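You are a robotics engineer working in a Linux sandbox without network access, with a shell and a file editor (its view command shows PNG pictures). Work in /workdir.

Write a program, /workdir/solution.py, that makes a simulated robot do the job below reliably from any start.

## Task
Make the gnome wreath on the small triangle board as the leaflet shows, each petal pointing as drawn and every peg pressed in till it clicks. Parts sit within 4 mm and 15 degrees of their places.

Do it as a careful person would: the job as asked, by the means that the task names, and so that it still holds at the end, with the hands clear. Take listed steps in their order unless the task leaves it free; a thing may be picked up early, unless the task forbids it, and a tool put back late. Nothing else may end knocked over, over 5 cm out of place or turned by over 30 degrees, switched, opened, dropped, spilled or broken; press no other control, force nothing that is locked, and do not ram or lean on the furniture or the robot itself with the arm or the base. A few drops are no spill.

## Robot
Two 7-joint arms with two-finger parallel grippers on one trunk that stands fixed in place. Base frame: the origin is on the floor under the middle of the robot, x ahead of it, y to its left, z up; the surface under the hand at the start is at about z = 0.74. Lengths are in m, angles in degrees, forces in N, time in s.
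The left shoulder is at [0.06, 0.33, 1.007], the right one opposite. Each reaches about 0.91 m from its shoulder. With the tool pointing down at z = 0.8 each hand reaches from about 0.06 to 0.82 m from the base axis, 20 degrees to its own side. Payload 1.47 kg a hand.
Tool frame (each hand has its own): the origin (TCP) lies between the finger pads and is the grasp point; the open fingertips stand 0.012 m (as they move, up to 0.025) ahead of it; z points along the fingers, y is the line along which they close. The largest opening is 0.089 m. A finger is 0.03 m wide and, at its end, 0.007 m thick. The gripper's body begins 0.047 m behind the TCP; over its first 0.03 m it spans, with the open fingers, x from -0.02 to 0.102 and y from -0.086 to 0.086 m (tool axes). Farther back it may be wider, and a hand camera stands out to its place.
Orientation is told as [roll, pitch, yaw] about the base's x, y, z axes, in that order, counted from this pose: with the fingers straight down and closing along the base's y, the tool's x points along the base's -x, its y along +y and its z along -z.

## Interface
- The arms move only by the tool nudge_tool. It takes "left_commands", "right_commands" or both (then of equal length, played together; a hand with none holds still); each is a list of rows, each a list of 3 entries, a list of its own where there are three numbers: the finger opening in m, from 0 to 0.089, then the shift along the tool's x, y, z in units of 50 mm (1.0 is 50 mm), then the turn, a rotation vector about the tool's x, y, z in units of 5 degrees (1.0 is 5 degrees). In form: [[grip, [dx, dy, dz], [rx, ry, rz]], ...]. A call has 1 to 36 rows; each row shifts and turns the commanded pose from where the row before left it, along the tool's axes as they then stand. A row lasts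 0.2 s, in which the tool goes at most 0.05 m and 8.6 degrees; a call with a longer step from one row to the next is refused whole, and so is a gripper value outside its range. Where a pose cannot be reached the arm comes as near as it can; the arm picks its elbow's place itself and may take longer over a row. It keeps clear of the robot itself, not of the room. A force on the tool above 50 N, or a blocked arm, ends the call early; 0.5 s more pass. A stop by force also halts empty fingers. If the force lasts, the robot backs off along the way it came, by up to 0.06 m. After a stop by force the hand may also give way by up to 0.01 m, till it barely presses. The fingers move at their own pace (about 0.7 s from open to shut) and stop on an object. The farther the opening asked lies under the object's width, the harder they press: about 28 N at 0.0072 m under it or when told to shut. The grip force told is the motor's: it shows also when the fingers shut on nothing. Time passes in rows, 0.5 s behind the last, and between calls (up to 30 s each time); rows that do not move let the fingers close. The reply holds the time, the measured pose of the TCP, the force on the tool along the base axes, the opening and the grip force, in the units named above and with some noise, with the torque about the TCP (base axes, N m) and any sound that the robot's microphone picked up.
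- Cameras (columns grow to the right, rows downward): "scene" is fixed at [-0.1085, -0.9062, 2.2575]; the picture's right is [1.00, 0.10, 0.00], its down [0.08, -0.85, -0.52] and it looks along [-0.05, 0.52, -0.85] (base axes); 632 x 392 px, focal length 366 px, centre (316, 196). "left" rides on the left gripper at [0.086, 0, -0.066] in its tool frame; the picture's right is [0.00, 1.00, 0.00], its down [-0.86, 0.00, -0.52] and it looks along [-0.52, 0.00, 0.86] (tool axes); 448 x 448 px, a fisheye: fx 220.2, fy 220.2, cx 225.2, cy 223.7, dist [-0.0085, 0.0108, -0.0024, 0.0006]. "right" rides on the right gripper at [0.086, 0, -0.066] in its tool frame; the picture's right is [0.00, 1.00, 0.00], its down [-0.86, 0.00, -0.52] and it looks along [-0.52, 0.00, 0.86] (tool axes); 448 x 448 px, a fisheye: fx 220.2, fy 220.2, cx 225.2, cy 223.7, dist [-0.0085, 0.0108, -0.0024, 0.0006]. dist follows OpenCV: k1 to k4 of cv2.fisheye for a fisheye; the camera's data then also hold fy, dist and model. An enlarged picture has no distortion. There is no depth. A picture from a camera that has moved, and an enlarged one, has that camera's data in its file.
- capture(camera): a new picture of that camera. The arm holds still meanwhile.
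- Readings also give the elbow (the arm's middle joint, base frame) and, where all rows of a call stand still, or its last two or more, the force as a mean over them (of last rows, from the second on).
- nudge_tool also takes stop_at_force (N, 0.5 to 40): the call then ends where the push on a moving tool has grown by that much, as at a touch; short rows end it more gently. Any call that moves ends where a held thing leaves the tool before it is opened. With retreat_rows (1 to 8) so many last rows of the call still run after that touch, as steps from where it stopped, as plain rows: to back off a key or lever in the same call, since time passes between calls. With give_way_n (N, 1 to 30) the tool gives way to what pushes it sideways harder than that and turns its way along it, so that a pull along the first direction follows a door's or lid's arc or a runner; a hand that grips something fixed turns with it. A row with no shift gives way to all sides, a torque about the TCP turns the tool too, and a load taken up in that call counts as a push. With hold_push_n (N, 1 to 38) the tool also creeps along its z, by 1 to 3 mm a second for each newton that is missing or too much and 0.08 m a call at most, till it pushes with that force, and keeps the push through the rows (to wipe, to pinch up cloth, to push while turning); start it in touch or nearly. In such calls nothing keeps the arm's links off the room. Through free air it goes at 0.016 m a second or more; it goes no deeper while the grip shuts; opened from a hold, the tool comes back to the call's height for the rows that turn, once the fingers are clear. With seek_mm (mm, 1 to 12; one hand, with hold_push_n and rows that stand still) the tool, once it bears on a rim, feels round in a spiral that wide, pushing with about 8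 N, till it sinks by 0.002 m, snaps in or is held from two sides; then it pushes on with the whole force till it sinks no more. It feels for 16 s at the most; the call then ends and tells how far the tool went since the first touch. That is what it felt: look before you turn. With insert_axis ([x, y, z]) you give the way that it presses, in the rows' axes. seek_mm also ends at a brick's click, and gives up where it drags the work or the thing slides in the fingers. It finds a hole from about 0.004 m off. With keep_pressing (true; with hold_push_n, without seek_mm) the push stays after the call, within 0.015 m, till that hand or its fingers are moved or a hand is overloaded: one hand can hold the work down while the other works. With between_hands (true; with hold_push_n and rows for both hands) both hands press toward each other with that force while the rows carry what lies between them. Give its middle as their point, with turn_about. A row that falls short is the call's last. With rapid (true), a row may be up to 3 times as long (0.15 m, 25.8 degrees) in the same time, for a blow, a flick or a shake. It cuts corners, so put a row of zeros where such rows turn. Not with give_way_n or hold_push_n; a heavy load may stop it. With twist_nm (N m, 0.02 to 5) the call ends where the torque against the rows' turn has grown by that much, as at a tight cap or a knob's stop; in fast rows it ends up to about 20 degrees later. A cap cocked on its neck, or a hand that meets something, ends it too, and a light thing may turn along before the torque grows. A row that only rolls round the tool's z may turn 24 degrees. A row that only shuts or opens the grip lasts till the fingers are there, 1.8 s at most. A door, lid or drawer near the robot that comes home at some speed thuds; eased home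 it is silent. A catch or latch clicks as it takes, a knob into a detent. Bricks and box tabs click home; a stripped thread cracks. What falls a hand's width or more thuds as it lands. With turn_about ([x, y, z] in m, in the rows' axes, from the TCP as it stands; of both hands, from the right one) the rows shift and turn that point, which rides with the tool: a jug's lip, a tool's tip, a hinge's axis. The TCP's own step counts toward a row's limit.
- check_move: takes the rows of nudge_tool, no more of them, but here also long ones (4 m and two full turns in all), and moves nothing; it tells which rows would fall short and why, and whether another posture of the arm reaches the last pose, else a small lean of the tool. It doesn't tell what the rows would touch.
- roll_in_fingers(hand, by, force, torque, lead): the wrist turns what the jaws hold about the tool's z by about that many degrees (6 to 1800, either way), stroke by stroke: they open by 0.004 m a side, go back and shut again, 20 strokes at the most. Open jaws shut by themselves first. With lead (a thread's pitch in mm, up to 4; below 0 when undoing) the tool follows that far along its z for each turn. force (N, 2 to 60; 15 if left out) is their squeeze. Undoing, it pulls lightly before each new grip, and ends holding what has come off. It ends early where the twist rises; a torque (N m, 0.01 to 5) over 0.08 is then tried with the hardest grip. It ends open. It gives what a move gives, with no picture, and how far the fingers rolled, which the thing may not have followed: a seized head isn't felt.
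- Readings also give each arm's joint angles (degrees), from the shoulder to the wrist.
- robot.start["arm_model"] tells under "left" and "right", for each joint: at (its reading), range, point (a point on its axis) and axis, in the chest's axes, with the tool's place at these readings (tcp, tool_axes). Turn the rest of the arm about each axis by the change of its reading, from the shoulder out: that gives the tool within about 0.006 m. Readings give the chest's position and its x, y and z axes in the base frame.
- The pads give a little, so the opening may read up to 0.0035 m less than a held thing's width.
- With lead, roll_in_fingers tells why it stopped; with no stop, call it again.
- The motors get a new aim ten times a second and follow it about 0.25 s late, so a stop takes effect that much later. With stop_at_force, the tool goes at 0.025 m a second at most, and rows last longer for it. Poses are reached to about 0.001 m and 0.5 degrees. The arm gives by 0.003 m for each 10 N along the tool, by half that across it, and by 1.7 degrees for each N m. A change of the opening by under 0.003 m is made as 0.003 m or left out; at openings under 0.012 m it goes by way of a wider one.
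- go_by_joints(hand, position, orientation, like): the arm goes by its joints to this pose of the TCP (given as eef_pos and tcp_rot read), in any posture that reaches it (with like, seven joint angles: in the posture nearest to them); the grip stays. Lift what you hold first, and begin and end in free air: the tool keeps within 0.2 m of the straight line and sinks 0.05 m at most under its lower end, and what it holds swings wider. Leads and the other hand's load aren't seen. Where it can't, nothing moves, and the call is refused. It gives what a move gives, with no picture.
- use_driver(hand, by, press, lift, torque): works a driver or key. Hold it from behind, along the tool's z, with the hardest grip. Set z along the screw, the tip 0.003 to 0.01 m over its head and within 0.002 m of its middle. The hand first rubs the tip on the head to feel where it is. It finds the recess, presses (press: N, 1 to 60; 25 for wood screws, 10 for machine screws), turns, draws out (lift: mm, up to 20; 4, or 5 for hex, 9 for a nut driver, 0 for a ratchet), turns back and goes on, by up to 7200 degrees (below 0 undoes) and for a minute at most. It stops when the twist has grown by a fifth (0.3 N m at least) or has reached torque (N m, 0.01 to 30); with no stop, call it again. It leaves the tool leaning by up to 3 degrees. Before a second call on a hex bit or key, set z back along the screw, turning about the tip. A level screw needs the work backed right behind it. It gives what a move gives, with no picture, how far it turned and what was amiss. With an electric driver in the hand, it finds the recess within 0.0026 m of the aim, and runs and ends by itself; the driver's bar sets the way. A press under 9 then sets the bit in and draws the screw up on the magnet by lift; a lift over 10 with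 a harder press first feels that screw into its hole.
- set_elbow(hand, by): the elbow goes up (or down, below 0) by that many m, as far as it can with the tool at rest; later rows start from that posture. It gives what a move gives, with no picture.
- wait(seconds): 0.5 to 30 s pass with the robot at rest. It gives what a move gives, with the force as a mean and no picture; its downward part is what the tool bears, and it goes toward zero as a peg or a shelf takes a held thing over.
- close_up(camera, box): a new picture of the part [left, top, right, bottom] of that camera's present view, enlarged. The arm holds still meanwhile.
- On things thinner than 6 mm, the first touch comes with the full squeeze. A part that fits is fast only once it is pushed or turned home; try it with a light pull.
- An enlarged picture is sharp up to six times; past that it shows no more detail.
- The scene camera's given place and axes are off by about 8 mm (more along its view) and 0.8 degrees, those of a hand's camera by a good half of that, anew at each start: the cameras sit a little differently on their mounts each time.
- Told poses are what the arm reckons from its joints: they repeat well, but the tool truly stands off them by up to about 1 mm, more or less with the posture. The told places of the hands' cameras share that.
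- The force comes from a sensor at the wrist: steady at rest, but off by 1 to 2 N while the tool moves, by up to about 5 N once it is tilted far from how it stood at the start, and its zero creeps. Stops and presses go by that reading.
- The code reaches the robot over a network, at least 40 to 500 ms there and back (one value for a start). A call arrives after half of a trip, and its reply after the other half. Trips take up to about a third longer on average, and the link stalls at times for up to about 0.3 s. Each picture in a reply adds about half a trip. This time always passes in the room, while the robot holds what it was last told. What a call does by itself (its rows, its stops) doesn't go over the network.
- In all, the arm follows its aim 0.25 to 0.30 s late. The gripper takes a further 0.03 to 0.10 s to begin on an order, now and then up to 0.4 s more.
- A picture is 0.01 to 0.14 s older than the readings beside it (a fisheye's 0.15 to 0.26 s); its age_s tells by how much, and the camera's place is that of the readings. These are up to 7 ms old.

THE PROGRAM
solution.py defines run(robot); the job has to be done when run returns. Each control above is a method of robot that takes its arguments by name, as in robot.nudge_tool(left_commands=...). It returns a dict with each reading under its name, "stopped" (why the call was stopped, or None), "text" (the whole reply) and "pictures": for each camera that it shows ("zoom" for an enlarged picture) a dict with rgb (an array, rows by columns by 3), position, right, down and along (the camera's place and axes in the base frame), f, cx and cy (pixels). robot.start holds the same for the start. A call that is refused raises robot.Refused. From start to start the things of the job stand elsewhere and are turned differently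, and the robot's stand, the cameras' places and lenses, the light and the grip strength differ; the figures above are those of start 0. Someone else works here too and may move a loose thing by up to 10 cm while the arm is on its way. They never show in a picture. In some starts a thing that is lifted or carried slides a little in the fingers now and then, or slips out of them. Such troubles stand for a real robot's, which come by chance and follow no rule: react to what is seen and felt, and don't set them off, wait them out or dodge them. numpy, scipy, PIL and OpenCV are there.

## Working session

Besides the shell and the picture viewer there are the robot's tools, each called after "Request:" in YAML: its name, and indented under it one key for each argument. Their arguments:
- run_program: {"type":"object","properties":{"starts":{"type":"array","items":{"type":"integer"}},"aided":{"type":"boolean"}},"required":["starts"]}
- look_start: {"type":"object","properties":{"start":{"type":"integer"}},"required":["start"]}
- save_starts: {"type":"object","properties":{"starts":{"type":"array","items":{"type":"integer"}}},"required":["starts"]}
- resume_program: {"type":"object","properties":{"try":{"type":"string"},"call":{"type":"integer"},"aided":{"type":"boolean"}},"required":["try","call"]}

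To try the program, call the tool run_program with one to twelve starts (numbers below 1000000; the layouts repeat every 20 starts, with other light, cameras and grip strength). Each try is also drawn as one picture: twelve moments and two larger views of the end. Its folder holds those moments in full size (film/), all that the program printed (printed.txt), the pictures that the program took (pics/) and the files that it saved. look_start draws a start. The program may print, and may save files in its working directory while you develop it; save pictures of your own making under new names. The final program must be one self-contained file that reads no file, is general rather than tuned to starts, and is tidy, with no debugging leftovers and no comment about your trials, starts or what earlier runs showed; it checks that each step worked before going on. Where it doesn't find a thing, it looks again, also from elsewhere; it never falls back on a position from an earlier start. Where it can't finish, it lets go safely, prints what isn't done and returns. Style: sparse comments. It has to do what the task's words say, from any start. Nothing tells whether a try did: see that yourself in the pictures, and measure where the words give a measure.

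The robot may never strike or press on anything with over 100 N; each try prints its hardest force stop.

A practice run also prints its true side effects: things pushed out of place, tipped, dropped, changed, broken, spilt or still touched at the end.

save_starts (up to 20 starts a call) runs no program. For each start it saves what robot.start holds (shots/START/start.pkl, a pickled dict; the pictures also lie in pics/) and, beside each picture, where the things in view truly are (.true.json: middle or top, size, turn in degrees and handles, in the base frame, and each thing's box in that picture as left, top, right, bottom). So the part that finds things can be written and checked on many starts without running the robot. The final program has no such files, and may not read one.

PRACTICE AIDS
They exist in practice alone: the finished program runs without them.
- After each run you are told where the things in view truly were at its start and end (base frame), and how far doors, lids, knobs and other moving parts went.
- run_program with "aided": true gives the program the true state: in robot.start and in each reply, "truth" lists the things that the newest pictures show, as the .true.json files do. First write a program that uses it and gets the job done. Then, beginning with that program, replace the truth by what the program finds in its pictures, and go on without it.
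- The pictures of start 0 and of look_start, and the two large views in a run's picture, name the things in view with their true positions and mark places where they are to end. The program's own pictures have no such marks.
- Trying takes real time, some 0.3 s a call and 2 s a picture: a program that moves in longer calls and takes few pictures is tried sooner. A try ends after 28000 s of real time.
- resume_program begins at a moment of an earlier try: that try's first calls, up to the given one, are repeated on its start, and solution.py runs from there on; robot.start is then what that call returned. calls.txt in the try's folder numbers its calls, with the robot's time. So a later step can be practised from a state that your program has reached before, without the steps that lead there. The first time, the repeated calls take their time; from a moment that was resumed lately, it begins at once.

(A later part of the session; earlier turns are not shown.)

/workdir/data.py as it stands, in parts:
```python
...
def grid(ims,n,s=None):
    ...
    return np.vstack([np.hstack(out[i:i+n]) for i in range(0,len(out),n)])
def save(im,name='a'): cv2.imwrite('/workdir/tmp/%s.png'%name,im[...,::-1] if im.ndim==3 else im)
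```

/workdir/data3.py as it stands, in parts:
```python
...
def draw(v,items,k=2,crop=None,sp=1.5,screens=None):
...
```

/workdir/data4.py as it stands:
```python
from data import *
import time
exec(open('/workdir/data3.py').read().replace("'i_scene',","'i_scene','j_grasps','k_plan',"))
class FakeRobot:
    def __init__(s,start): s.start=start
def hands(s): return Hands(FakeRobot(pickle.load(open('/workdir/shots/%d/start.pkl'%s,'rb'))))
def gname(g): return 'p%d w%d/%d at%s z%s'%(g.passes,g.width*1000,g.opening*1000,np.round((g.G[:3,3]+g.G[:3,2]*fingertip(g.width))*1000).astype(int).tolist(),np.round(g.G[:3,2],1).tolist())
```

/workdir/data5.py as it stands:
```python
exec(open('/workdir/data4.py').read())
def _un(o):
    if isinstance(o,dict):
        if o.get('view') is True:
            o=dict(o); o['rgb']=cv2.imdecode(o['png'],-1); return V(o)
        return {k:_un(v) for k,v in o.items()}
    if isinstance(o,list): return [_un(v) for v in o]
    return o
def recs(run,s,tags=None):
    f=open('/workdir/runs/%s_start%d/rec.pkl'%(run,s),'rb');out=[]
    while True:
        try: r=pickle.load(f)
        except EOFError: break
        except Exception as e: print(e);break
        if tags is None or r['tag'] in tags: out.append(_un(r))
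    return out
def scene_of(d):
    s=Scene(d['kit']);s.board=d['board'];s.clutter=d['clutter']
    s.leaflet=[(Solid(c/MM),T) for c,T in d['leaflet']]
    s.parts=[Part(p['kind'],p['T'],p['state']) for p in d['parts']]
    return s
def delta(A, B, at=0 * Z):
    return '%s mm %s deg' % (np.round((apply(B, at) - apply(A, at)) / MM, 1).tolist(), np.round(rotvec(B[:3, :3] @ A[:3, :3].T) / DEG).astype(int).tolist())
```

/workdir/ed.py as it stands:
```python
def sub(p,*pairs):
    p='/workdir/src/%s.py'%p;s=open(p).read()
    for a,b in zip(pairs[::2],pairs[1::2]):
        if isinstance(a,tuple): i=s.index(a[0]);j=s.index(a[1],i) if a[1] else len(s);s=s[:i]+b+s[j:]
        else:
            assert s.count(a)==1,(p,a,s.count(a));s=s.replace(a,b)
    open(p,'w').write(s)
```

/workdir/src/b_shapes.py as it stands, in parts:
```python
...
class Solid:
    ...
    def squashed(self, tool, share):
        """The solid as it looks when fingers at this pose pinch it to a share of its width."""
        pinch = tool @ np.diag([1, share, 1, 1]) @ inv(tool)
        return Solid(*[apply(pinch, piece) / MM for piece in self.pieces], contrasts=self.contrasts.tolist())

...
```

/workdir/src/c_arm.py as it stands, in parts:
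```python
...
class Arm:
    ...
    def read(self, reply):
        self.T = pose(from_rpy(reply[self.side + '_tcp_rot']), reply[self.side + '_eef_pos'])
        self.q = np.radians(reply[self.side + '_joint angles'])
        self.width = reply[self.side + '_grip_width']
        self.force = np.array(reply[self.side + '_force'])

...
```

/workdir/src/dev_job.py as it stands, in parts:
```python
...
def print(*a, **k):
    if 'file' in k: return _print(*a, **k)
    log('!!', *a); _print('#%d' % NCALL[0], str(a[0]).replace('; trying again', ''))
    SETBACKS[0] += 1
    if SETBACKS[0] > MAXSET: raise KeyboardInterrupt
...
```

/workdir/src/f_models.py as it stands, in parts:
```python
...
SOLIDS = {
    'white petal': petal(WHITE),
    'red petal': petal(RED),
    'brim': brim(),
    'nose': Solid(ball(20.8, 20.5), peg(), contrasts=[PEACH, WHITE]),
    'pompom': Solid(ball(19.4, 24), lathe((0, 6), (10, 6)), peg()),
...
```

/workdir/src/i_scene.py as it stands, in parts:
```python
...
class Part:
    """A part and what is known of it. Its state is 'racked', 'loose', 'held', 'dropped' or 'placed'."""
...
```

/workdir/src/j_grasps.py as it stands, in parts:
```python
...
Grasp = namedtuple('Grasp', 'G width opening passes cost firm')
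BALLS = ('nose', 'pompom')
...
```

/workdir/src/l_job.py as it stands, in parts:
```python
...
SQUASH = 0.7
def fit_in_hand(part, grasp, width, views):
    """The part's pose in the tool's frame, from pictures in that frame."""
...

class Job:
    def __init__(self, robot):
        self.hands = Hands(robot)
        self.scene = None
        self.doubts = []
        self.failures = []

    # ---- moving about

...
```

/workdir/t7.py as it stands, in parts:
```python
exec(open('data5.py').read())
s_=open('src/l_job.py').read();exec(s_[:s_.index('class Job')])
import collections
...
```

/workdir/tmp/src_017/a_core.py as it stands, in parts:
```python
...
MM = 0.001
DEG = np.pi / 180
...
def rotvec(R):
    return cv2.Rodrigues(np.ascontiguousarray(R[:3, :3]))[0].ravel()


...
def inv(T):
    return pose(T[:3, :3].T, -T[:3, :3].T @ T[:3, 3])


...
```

```bash
cd /workdir && python - <<'EOF'
from ed import sub
sub('l_job', "SQUASH = 0.7\n", "", "np.clip(width / grasp.width, SQUASH, 1)", "np.clip((width - 2 * MM) / grasp.width, 0.58, 1)")
EOF
cat > t8.py <<'EOF'
exec(open('data5.py').read())
s_=open('src/l_job.py').read();exec(s_[:s_.index('class Job')])
ims=[];sc=[]
for rs in sys.argv[2:]:
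    run,s=rs.split('/');s=int(s)
    for i,r in enumerate(recs(run,s,['inspect'])):
        g=dict(r['grasp']);g.setdefault('firm',True);g=Grasp(**g);t=time.time();w=r.get('width',.75*g.width)
        f=fit_in_hand(Part(r['kind'],np.eye(4),'held'),g,w,r['views']);d=inv(r['fit'])@f.T;sc.append(f.score)
        if np.linalg.norm(d[:3,3])>2.5*MM or np.linalg.norm(rotvec(d)[:2 if r['kind'] in BALLS else 3])>5*DEG or f.score<.55:
            print(len(ims)//3,rs,i,r['kind'][:4],'w%d'%(g.width*1000),'%.2f'%f.score,'vs old',delta(r['fit'],f.T).replace(' ',''),'vs exp',delta(inv(g.G),f.T).replace(' ',''),'%.0fs'%(time.time()-t))
            sol=SOLIDS[r['kind']].squashed(inv(f.T),np.clip((w-2*MM)/g.width,.58,1))
            ims+=[draw(v,[(sol,f.T)],2,crop=sol.radius+.015) for v in r['views']]
print(np.percentile(sc,[5,25,50,75]).round(2))
if ims: cv2.imwrite('tmp/%s.png'%sys.argv[1],grid(ims,9,200)[...,::-1])
EOF
export OMP_NUM_THREADS=1 OPENBLAS_NUM_THREADS=1; (timeout 560 python t8.py a 018/19 018/10 017/0 017/1 017/4 > tmp/o1.txt 2>&1 & timeout 560 python t8.py b 017/12 017/18 017/10 016/1 016/19 016/0 > tmp/o2.txt 2>&1; wait); cat tmp/o1.txt tmp/o2.txt
```

```text
0 018/19 1 brim w31 0.66 vs old [-1.4,1.8,0.5]mm[-4,-4,22]deg vs exp [-1.3,-0.0,7.6]mm[0,0,0]deg 1s
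1 018/19 2 brim w31 0.66 vs old [1.2,-18.4,22.8]mm[-88,0,-2]deg vs exp [1.9,-18.4,25.8]mm[-88,0,-1]deg 4s
2 018/19 4 brim w31 0.55 vs old [-0.8,-2.1,0.6]mm[5,0,0]deg vs exp [-19.0,0.2,0.4]mm[0,0,0]deg 4s
3 018/19 13 snow w14 0.54 vs old [11.1,0.2,-0.2]mm[0,1,0]deg vs exp [9.6,0.2,1.3]mm[0,-7,0]deg 6s
4 018/10 1 nose w41 0.86 vs old [-1.0,-0.4,-0.9]mm[-2,-2,5]deg vs exp [0.8,0.0,-0.2]mm[-4,2,-2]deg 2s
5 018/10 8 snow w14 0.57 vs old [0.5,0.1,0.4]mm[0,-10,0]deg vs exp [0.4,0.1,0.7]mm[0,-9,0]deg 2s
6 017/0 5 red  w43 0.43 vs old [-95.3,1.4,-64.8]mm[63,-140,-89]deg vs exp [-112.6,-9.4,-15.0]mm[-31,103,96]deg 4s
7 017/0 6 red  w17 0.72 vs old [0.0,-0.1,2.7]mm[0,-2,0]deg vs exp [0.7,-0.1,2.9]mm[0,-4,0]deg 1s
8 017/0 7 red  w17 0.44 vs old [0.1,-2.6,0.1]mm[1,0,-2]deg vs exp [-3.6,1.1,2.5]mm[-3,-5,-3]deg 3s
9 017/1 11 red  w11 0.63 vs old [0.1,4.0,0.5]mm[0,1,0]deg vs exp [2.1,-0.1,-1.5]mm[0,0,0]deg 1s
10 017/1 14 red  w6 0.70 vs old [-0.4,8.9,0.0]mm[-1,0,0]deg vs exp [0.9,0.4,0.2]mm[0,4,8]deg 4s
11 017/4 12 pomp w38 0.69 vs old [0.1,-3.0,-0.3]mm[12,-4,-15]deg vs exp [-3.4,-0.5,1.3]mm[1,1,-1]deg 2s
12 017/4 13 pomp w38 0.56 vs old [-10.1,0.9,-15.8]mm[-10,-46,1]deg vs exp [-0.9,-0.0,2.4]mm[0,11,0]deg 2s
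[0.55 0.62 0.7  0.74]
0 017/12 3 red  w17 0.60 vs old [4.1,0.1,2.8]mm[0,0,0]deg vs exp [2.3,0.1,0.3]mm[0,-1,0]deg 1s
1 017/12 4 red  w17 0.61 vs old [3.2,-0.1,0.4]mm[0,1,0]deg vs exp [2.5,-0.1,2.0]mm[0,0,0]deg 1s
2 017/12 6 red  w17 0.63 vs old [3.1,0.1,0.7]mm[0,1,0]deg vs exp [3.1,0.1,0.9]mm[0,1,0]deg 1s
3 017/12 7 red  w17 0.63 vs old [3.4,0.1,0.7]mm[0,1,0]deg vs exp [3.5,0.1,0.4]mm[0,1,0]deg 1s
4 017/12 8 red  w11 0.64 vs old [1.2,3.3,0.1]mm[2,0,-3]deg vs exp [-1.5,-0.2,1.6]mm[0,-2,0]deg 1s
5 017/12 9 red  w6 0.58 vs old [-1.0,0.8,0.1]mm[-7,1,0]deg vs exp [-2.2,0.8,-1.8]mm[-7,4,0]deg 5s
6 017/12 11 red  w17 0.63 vs old [-2.5,-0.1,0.2]mm[0,-1,0]deg vs exp [0.9,-0.1,-0.6]mm[0,-1,0]deg 1s
7 017/18 5 red  w17 0.58 vs old [-3.7,-0.0,1.9]mm[0,0,0]deg vs exp [-4.4,-0.0,3.1]mm[0,0,0]deg 1s
8 017/18 6 red  w11 0.62 vs old [0.2,4.3,0.2]mm[1,0,-1]deg vs exp [0.8,-0.1,-0.4]mm[0,1,0]deg 1s
9 017/18 7 red  w17 0.68 vs old [-10.3,1.5,-21.6]mm[-161,-2,76]deg vs exp [-8.0,1.5,-17.0]mm[-163,-1,73]deg 4s
10 017/18 8 red  w17 0.68 vs old [-10.7,0.3,-21.2]mm[-163,1,76]deg vs exp [-10.1,0.3,-21.6]mm[-163,2,76]deg 4s
11 017/18 9 red  w17 0.68 vs old [-11.0,1.5,-21.4]mm[-161,-2,75]deg vs exp [-10.5,1.5,-21.2]mm[-160,-3,75]deg 4s
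12 017/18 10 red  w17 0.68 vs old [-11.0,1.5,-21.5]mm[-161,-2,75]deg vs exp [-10.9,1.6,-21.6]mm[-161,-2,75]deg 4s
13 017/18 11 red  w17 0.69 vs old [-11.8,1.7,-20.9]mm[-160,-3,74]deg vs exp [-11.4,1.6,-21.3]mm[-160,-3,74]deg 4s
14 017/18 15 red  w11 0.61 vs old [2.4,-0.2,2.3]mm[0,3,0]deg vs exp [2.0,-0.3,2.3]mm[0,4,0]deg 1s
15 017/10 1 nose w41 0.87 vs old [-1.3,-1.8,-1.2]mm[-2,-3,9]deg vs exp [0.5,0.0,-1.1]mm[0,0,0]deg 2s
16 016/1 2 whit w17 0.68 vs old [-0.5,2.0,-1.0]mm[7,5,10]deg vs exp [1.0,-0.1,-1.9]mm[0,-3,0]deg 1s
17 016/19 0 whit w11 0.61 vs old [-0.8,2.7,-0.7]mm[-5,-1,3]deg vs exp [0.7,0.2,-0.1]mm[0,3,0]deg 1s
18 016/19 1 whit w17 0.62 vs old [0.3,-0.0,-0.7]mm[8,0,-4]deg vs exp [0.1,0.2,3.5]mm[0,-5,0]deg 1s
[0.59 0.62 0.67 0.69]
```

```bash
cd /workdir && wc -l src/* && cat mk.sh && cat src/a_core.py src/b_shapes.py src/c_arm.py
```

```text
   105 src/a_core.py
   120 src/b_shapes.py
   263 src/c_arm.py
   108 src/d_camera.py
    31 src/dev_collect.py
    47 src/dev_collect2.py
    16 src/dev_collect3.py
    41 src/dev_ho.py
    77 src/dev_job.py
    32 src/dev_log.py
     3 src/dev_special.py
     3 src/dev_tab.py
    82 src/e_track.py
   114 src/f_models.py
   139 src/g_scan.py
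    71 src/h_setup.py
   210 src/i_scene.py
    82 src/j_grasps.py
   197 src/k_plan.py
   438 src/l_job.py
  2179 total
./build.sh a_core b_shapes c_arm d_camera e_track f_models g_scan h_setup i_scene j_grasps k_plan l_job "$@"
"""Builds the gnome wreath: finds the kit and its parts with the hand cameras, plans grasps and
hand-overs against a model of the table, and presses each peg in until it clicks."""
from collections import namedtuple
from functools import cached_property, lru_cache

import cv2
import numpy as np
from scipy import ndimage
from scipy.optimize import least_squares
from scipy.sparse import coo_matrix
from scipy.sparse.csgraph import connected_components
from scipy.spatial import ConvexHull, cKDTree
from scipy.spatial.transform import Rotation

MM = 0.001
DEG = np.pi / 180
X, Y, Z = np.eye(3)


# ---------------------------------------------------------------- geometry

def unit(v):
    return v / (np.linalg.norm(v, axis=-1, keepdims=True) + 1e-12)


def rot(v):
    return cv2.Rodrigues(np.asarray(v, float))[0]


def rotvec(R):
    return cv2.Rodrigues(np.ascontiguousarray(R[:3, :3]))[0].ravel()


def pose(R=None, p=(0, 0, 0)):
    T = np.eye(4)
    T[:3, 3] = p
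    if R is not None:
        T[:3, :3] = R
    return T


def shift(p):
    return pose(None, p)


def twist(v):
    """Pose from a shift and a rotation vector."""
    return pose(rot(v[3:6]), v[:3])


def inv(T):
    return pose(T[:3, :3].T, -T[:3, :3].T @ T[:3, 3])


def apply(T, points):
    return np.asarray(points) @ T[:3, :3].T + T[:3, 3]


def blend(A, B, share):
    step = inv(A) @ B
    return A @ twist(share * np.r_[step[:3, 3], rotvec(step)])


def between(a, b):
    """The smallest rotation vector that turns direction a into b."""
    axis = np.cross(a, b)
    if np.linalg.norm(axis) < 1e-9:
        axis = np.cross(a, X if abs(a[0]) < 0.9 else Y)
    return unit(axis) * np.arccos(np.clip(a @ b, -1, 1))


def angle(a, b):
    return np.arccos(np.clip(unit(a) @ unit(b), -1, 1))


def wrap(a):
    return (a + np.pi) % (2 * np.pi) - np.pi


def heading(yaw):
    return np.array([np.cos(yaw), np.sin(yaw), 0.0])


TOOL_DOWN = np.diag([-1.0, 1.0, -1.0])


def tool_rotation(yaw, lean=(0, 0, 0)):
    return rot(lean) @ rot(Z * yaw) @ TOOL_DOWN


def yaw_and_lean(R):
    lean = between(-Z, R[:3, 2])
    flat = rot(-lean) @ R[:3, :3] @ TOOL_DOWN
    return np.arctan2(flat[1, 0], flat[0, 0]), lean


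def from_rpy(rpy):
    r, p, y = np.radians(rpy)
    return rot(Z * y) @ rot(Y * p) @ rot(X * r) @ TOOL_DOWN


def to_rpy(R):
    M = R[:3, :3] @ TOOL_DOWN
    return np.degrees([np.arctan2(M[2, 1], M[2, 2]), -np.arcsin(np.clip(M[2, 0], -1, 1)),
                       np.arctan2(M[1, 0], M[0, 0])]).tolist()


# ---------------------------------------------------------------- shapes

def across(axis):
    u = unit(np.cross(axis, X if abs(axis[0]) < 0.9 else Y))
    return u, np.cross(axis, u)


def directions(count):
    """Unit vectors spread evenly over the sphere."""
    z = 1 - (2 * np.arange(count) + 1) / count
    turn = np.arange(count) * np.pi * (3 - np.sqrt(5))
    return np.c_[np.sqrt(1 - z * z) * np.cos(turn), np.sqrt(1 - z * z) * np.sin(turn), z]


def thin_out(points, spacing):
    return points[np.unique(np.round(points / spacing), axis=0, return_index=True)[1]]


def box(xs, ys, zs):
    return np.array([(x, y, z) for x in xs for y in ys for z in zs], float)


def lathe(*rings, sides=16, at=(0, 0)):
    """Corners of a body of revolution about z, from (height, radius) pairs."""
    turn = np.arange(sides) * 2 * np.pi / sides
    return np.vstack([np.c_[at[0] + r * np.cos(turn), at[1] + r * np.sin(turn), np.full(sides, z)] for z, r in rings])


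# How each colour stands out from the wood and the table, in the tones of View.tones.
WHITE, RED, BLUE, PEACH = (0.45, -1.0, -1.7), (0.0, 1.5, -0.5), (0.0, -1.2, -1.0), (0.0, 2.0, -2.0)


class Solid:
    """A union of convex pieces, each given by its corners in millimetres."""

    def __init__(self, *pieces, contrasts=None):
        self.contrasts = np.array(contrasts or [WHITE] * len(pieces))
        self.hulls = [ConvexHull(piece * MM) for piece in pieces]
        self.pieces = [hull.points[hull.vertices] for hull in self.hulls]
        self.corners = np.vstack(self.pieces)
        self.middle = (self.corners.min(0) + self.corners.max(0)) / 2
        self.radius = np.linalg.norm(self.corners - self.middle, axis=1).max()
        planes = [np.unique(hull.equations.round(7), axis=0) for hull in self.hulls]
        ends = np.cumsum([len(p) for p in planes])
        self.spans = [slice(end - len(p), end) for p, end in zip(planes, ends)]
        self.normals, self.offsets = np.split(np.vstack(planes).astype(np.float32), [3], axis=1)

    def most(self, values):
        """The greatest of each piece's values, given one row of them for each plane."""
        return np.array([values[span].max(0) for span in self.spans])

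    def distance(self, points):
        """How far the points lie outside, at least; below zero inside."""
        return self.most(self.normals @ np.float32(points.T) + self.offsets).min(0)

    def entry(self, eye, points):
        """Where the rays from the eye enter, as a share of the way to the points."""
        closing = self.normals @ np.float32((points - eye).T)
        share = -(self.normals @ np.float32(eye[:, None]) + self.offsets) / np.where(closing == 0, 1e-12, closing)
        enters = self.most(np.where(closing < 0, share, 0))
        leaves = -self.most(np.where(closing < 0, -np.inf, -share))
        return np.where((enters < leaves) & (enters > 0), enters, np.inf).min(0)

    def outline(self, eye, spacing):
        """Points of the silhouette seen from the eye, their outward normals and their contrasts."""
        axis = unit(self.middle - eye)
        plane = np.array(across(axis)).T
        points, normals = [], []
        for corners in self.pieces:
            flat = (corners - eye) @ plane / ((corners - eye) @ axis)[:, None]
            order = cv2.convexHull(flat.astype(np.float32), returnPoints=False)[:, 0]
            sides = np.roll(corners[order], -1, 0) - corners[order]
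            lengths = np.linalg.norm(np.cross(sides, axis), axis=1)
            marks = np.arange(min(spacing, lengths.sum()) / 2, lengths.sum(), spacing)
            k = np.searchsorted(np.cumsum(lengths), marks)
            points.append(corners[order][k] + sides[k] * (1 - (np.cumsum(lengths)[k] - marks) / lengths[k])[:, None])
            normals.append(unit(np.cross(sides[k], points[-1] - eye)))
        contrasts = np.repeat(self.contrasts, [len(p) for p in points], axis=0)
        points, normals = np.vstack(points), np.vstack(normals)
        free = np.isinf(self.entry(eye, points + 0.6 * MM * normals))
        return points[free], normals[free], contrasts[free]

    def squashed(self, tool, share):
        """The solid as it looks when fingers at this pose pinch it to a share of its width."""
        pinch = tool @ np.diag([1, share, 1, 1]) @ inv(tool)
        return Solid(*[apply(pinch, piece) / MM for piece in self.pieces], contrasts=self.contrasts.tolist())

    @cached_property
    def skin(self):
        """Points all over the surface."""
        corners = np.vstack([hull.points[hull.simplices] for hull in self.hulls])
        areas = np.linalg.norm(np.cross(corners[:, 1] - corners[:, 0], corners[:, 2] - corners[:, 0]), axis=1) / 2
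        chance = np.random.default_rng(0)
        picks = chance.choice(len(areas), int(areas.sum() / (1.5 * MM) ** 2), p=areas / areas.sum())
        points = np.einsum('ij,ijk->ik', chance.dirichlet([0.7] * 3, len(picks)), corners[picks])
        points = thin_out(np.vstack([self.corners, points]), 3 * MM)
        return points[self.distance(points) > -0.5 * MM]


def fingertip(width):
    """How far the fingertips stand ahead of the TCP at this opening."""
    return np.sqrt(0.055 ** 2 - (width / 2 - 0.0078) ** 2) - 0.030


@lru_cache(maxsize=None)
def gripper_at(millimetres):
    w, tip = millimetres / 2, fingertip(millimetres * MM) / MM
    finger = [box((-16, 16), (w, w + 7.5), (tip - 40, tip)),
              box((-9, 9), (w, w + 14.5), (tip - 40, tip - 9)),
              np.vstack([box((-16, 16), (w + 4, w + 20), (tip - 53, tip - 39)),
                         box((-16, 16), (4, 58 + 0.63 * w), (-62, -42))])]
    return Solid(*finger, *[piece * [1, -1, 1] for piece in finger],
                 box((-21, 21), (-46, 46), (-130, -47)), box((0, 112), (-32, 32), (-110, -58)),
                 box((-59, -20), (-20, 20), (-126, -84)), box((-45, 45), (-48, 48), (-300, -105)))


def gripper(width):
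    return gripper_at(int(round(width / MM)))


# ---------------------------------------------------------------- arms

FULL_OPEN = 0.089
GIVE_PER_NEWTON = np.array([0.15, 0.15, 0.4]) * MM
REST_JOINTS = [-35, -22, 0, 124, 0, 78, -125]


def roll_between(start, goal):
    return wrap(yaw_and_lean(goal)[0] - yaw_and_lean(start)[0])


def straight_way(start, goal, roll, count):
    (yaw, lean), last_lean = yaw_and_lean(start), yaw_and_lean(goal)[1]
    return [pose(tool_rotation(yaw + s * roll, lean + s * (last_lean - lean)), (1 - s) * start[:3, 3] + s * goal[:3, 3])
            for s in np.arange(1, count + 1) / count]


class Setback(Exception):
    """A step that didn't work as meant."""


class Kinematics:
    def __init__(self, model, chest):
        self.zero = np.radians(model['at'])
        self.limits = np.radians(model['range'])
        self.points = apply(chest, model['point'])
        self.axes = unit(np.array(model['axis']) @ chest[:3, :3].T)
        self.tool = chest @ pose(rot(rotvec(np.array(model['tool_axes']).T)), model['tcp'])
        self.shoulder = self.points[0]

    def forward(self, q):
        R, t = np.eye(3), np.zeros(3)
        points, axes = np.empty((7, 3)), np.empty((7, 3))
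        for k in range(7):
            points[k], axes[k] = R @ self.points[k] + t, R @ self.axes[k]
            R = R @ rot(self.axes[k] * (q[k] - self.zero[k]))
            t = points[k] - R @ self.points[k]
        return pose(R, t) @ self.tool, points, axes

    def solve(self, goal, q):
        """Joint angles near q that reach the goal, or None. The wrist's roll is left unlimited."""
        low, high = np.r_[self.limits[:6, 0] + 0.06, -np.inf], np.r_[self.limits[:6, 1] - 0.06, np.inf]
        for _ in range(25):
            T, points, axes = self.forward(q)
            error = np.r_[goal[:3, 3] - T[:3, 3], 0.3 * rotvec(goal[:3, :3] @ T[:3, :3].T)]
            if np.linalg.norm(error) < MM:
                return q
            J = np.r_[np.cross(axes, T[:3, 3] - points).T, 0.3 * axes.T]
            for _ in range(2):
                step = J.T @ np.linalg.solve(J @ J.T + 2e-4 * np.eye(6), error)
                J = J * ~((q <= low) & (step < 0) | (q >= high) & (step > 0))
            q = np.clip(q + step * min(1.0, 0.5 / np.abs(step).max()), low, high)
        return None


class Arm:
    def __init__(self, hands, side):
        self.hands, self.side = hands, side
        self.sign = 1 if side == 'left' else -1
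        start = hands.robot.start
        chest = pose(np.array(start['chest axes']).T, start['chest position'])
        self.kin = Kinematics(start['arm_model'][side], chest)
        self.mount, self.cast = CAMERA_MOUNT, np.zeros(3)
        self.opening = FULL_OPEN
        self.read(start)
        self.aim, self.idle_force = self.T, self.force
        self.part = self.grasp = None
        self.rest = pose(tool_rotation(self.sign * 90 * DEG), [0.36, self.sign * 0.54, 1.05])

    @property
    def other(self):
        return self.hands.left if self.side == 'right' else self.hands.right

    def read(self, reply):
        self.T = pose(from_rpy(reply[self.side + '_tcp_rot']), reply[self.side + '_eef_pos'])
        self.q = np.radians(reply[self.side + '_joint angles'])
        self.width = reply[self.side + '_grip_width']
        self.force = np.array(reply[self.side + '_force'])

    def joints_at(self, goal, start, q):
        """The joint angles after the straight way from start to goal, with no limit to the wrist's roll."""
        for T in straight_way(start, goal, 0, 3):
            q = self.kin.solve(T, q)
            if q is None:
                return None
        return q + np.eye(7)[6] * self.sign * roll_between(start, goal)

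    def strain(self, T):
        """How awkward the pose is for this arm; infinite out of reach."""
        q = self.joints_at(T, self.rest, np.radians(REST_JOINTS))
        if q is None:
            return np.inf
        elbow, wrist, roll = np.degrees([q[3], q[5], abs(wrap(q[6]))])
        return (max(roll - 125, 0) / 30) ** 2 + (max(50 - elbow, elbow - 155, 0) / 15) ** 2 + (max(15 - wrist, wrist - 140, 0) / 25) ** 2

    def over(self, T, level):
        """The pose raised to this level, and drawn in as far as the arm needs."""
        raised, inward = shift(Z * max(level - T[2, 3], 0)) @ T, -heading(self.bearing(T[:3, 3]))
        for pull in (0, 0.03, 0.06, 0.1, 0.15) if level > T[2, 3] else ():
            q = self.joints_at(shift(pull * inward) @ raised, self.rest, np.radians(REST_JOINTS))
            if q is not None and q[3] > 35 * DEG:
                return shift(pull * inward) @ raised
        return raised

    def path(self, start, goal, step=0.04):
        """Poses on the straight way to the goal, rolling the way that the wrist allows."""
        roll, length = roll_between(start, goal), np.linalg.norm(goal[:3, 3] - start[:3, 3])
        lean = np.linalg.norm(yaw_and_lean(goal)[1] - yaw_and_lean(start)[1])
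        if np.hypot(roll, lean) > 10 * DEG or length > 0.15:
            q = self.joints_at(goal, self.aim, self.q)
            wrist = self.q[6] + self.sign * roll if q is None else q[6]
            if abs(wrist) > 185 * DEG:
                roll -= 2 * np.pi * np.sign(wrist) * self.sign
        return straight_way(start, goal, roll, int(np.ceil(max(length / step, np.hypot(roll, lean) / (8 * DEG), 1))))

    def rows(self, poses):
        rows, last = [], self.aim
        for T in poses:
            step = inv(last) @ T
            rows.append([self.opening, (step[:3, 3] / 0.05).tolist(), (rotvec(step) / (5 * DEG)).tolist()])
            last = T
        return rows

    def play(self, poses, **options):
        """Sends the poses as rows; tells whether they all ran without a stop."""
        for batch in (poses[k:k + 36] for k in range(0, len(poses), 36)):
            reply = self.hands.call('nudge_tool', **{self.side + '_commands': self.rows(batch)}, **options)
            # The rows are steps from the robot's own aim, which can only be guessed from the readings.
            upset = reply['stopped'] or 'out of reach' in reply['text'] or 'hold_push_n' in options
            self.aim = self.T if upset else blend(batch[-1], self.T, 0.4)
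            if self.part and self.width < 0.5 * MM:
                raise Setback(f'the {self.part.kind} slipped out')
            if reply['stopped']:
                return False
        return True

    def is_at(self, T, distance=3 * MM, turn=2 * DEG):
        error = inv(self.T) @ T
        return np.linalg.norm(error[:3, 3]) < distance and np.linalg.norm(rotvec(error)) < turn

    def move(self, goal, step=0.04, rest=0, **options):
        return self.play(self.path(self.aim, goal, step) + [goal] * rest, **options)

    def back_off(self, distance):
        return self.move(self.aim @ shift(-distance * Z), step=0.025)

    def touch_down(self, goal):
        self.idle_force = self.force
        self.move(goal, step=2.5 * MM, stop_at_force=6)

    def bear_down(self, newtons):
        """Lets the arm's own give bring the force to so much, straight down."""
        self.move(shift((self.force - self.idle_force - newtons * Z) * GIVE_PER_NEWTON) @ self.aim, rest=1)

    def push_home(self, lowest):
        """Pushes ever harder till it clicks, then eases off."""
        clicks = self.hands.clicks
        for newtons in (11, 18, 25, 32, 38, 42):
            if self.hands.clicks == clicks and self.T[2, 3] > lowest:
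                self.bear_down(newtons)
        self.bear_down(0)
        self.aim = self.T

    def set_opening(self, opening):
        self.opening = float(np.clip(opening, 0, FULL_OPEN))
        return self.play([self.aim] * 3)

    def look(self, target, radius):
        """An enlarged picture of what lies within radius of the target."""
        q = apply(inv(self.T @ self.mount), target)
        lens = self.hands.robot.start['pictures'][self.side]
        centre = np.array([lens['cx'], lens['cy']])
        half = np.clip(lens['f'] * np.arctan(radius / np.linalg.norm(q)), 38, 135)
        offset = unit(q[:2]) * min(lens['f'] * angle(q, Z), 180)
        while np.hypot(*(np.abs(offset) + half)) > 243 or np.abs(offset).max() + half > 218:
            offset, half = 0.99 * offset, max(0.97 * half, 38)
        box = [int(v) for v in np.r_[centre + offset - half, centre + offset + half]]
        reply = self.hands.call('close_up', camera=self.side, box=box)
        hands = [(arm.T, arm.width) for arm in (self, self.other)]
        return View(reply['pictures']['zoom'], self.side, self.T, self.mount, hands, self.cast)

    def facing(self, target, yaw, distance, slant, lean=(0, 0, 0)):
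        """The tool pose that puts the target this far from the camera, slant off the tool's axis."""
        R = tool_rotation(yaw, lean)
        seen = CAMERA_MOUNT[:3, 3] + distance * np.array([-np.sin(slant), 0, np.cos(slant)])
        return pose(R, target - R @ seen)

    def bearing(self, point):
        d = point - self.kin.shoulder
        return np.arctan2(d[1], d[0])

    def upright(self, point, yaw):
        """The upright tool pose nearest to the point within easy reach."""
        out = (point - self.kin.shoulder) * [1, 1, 0]
        return pose(tool_rotation(yaw), point - out + unit(out) * np.clip(np.linalg.norm(out), 0.24, 0.665))

    def fly_over(self, eyes):
        """Pictures straight down from these places, at the yaw that reaches them best."""
        def poses(yaw):
            return [eye - tool_rotation(yaw) @ CAMERA_MOUNT[:3, 3] for eye in eyes]

        def strain(yaw):
            out = np.linalg.norm((poses(yaw) - self.kin.shoulder)[:, :2], axis=1)
            return max(0, out.max() - 0.62) + max(0, 0.28 - out.min()) + 0.01 * abs(wrap(yaw - yaw_and_lean(self.aim)[0]))

        yaw = min(self.sign * np.arange(0, 271, 30) * DEG, key=strain)
        views = []
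        for point in poses(yaw):
            self.move(self.upright(point, yaw), rest=2)
            views.append(self.look((self.T @ self.mount)[:3, 3] - 0.3 * Z, 0.16))
        return views

    def circle(self, target, radius, level, count=5):
        """Pictures from all round the target, taken by rolling the tool above it."""
        yaws = self.sign * np.linspace(10, 290, count) * DEG
        views = []
        for yaw in yaws[::-1] if self.q[6] > 0 else yaws:
            self.move(self.upright(np.r_[target[:2], level], yaw), rest=2)
            views.append(self.look(target, radius))
        return views

    @property
    def is_twisted(self):
        return abs(self.q[2]) > 55 * DEG or self.q[1] < -50 * DEG

    def park(self):
        """Goes out of the way and sets the elbow upright, which drifts from move to move."""
        if not self.is_at(self.rest, 0.02):
            self.move(self.rest)
        if np.abs(self.q - np.radians(REST_JOINTS)).max() > 30 * DEG:
            self.hands.call('go_by_joints', hand=self.side, position=self.rest[:3, 3].tolist(),
                            orientation=to_rpy(self.rest), like=REST_JOINTS)
            self.aim = self.T


class Hands:
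    def __init__(self, robot):
        self.robot = robot
        self.calls = self.clicks = self.caught = 0
        self.last_pop = np.zeros(3)
        self.left, self.right = Arm(self, 'left'), Arm(self, 'right')

    def __iter__(self):
        return iter((self.left, self.right))

    def call(self, control, **arguments):
        self.calls += 1
        try:
            reply = getattr(self.robot, control)(**arguments)
        except self.robot.Refused as refusal:
            raise Setback(f'{control} was refused ({refusal})') from refusal
        if 'left_eef_pos' in reply:
            for arm in self:
                arm.read(reply)
        heard = str(reply.get('heard'))
        clicks = heard.count('snap') + heard.count('click')
        self.clicks += clicks
        self.caught += clicks - heard.count('pop')
        if 'pop' in heard:
            self.last_pop = min((arm.T[:3, 3] for arm in self), key=lambda point: point[2])
        return reply
```

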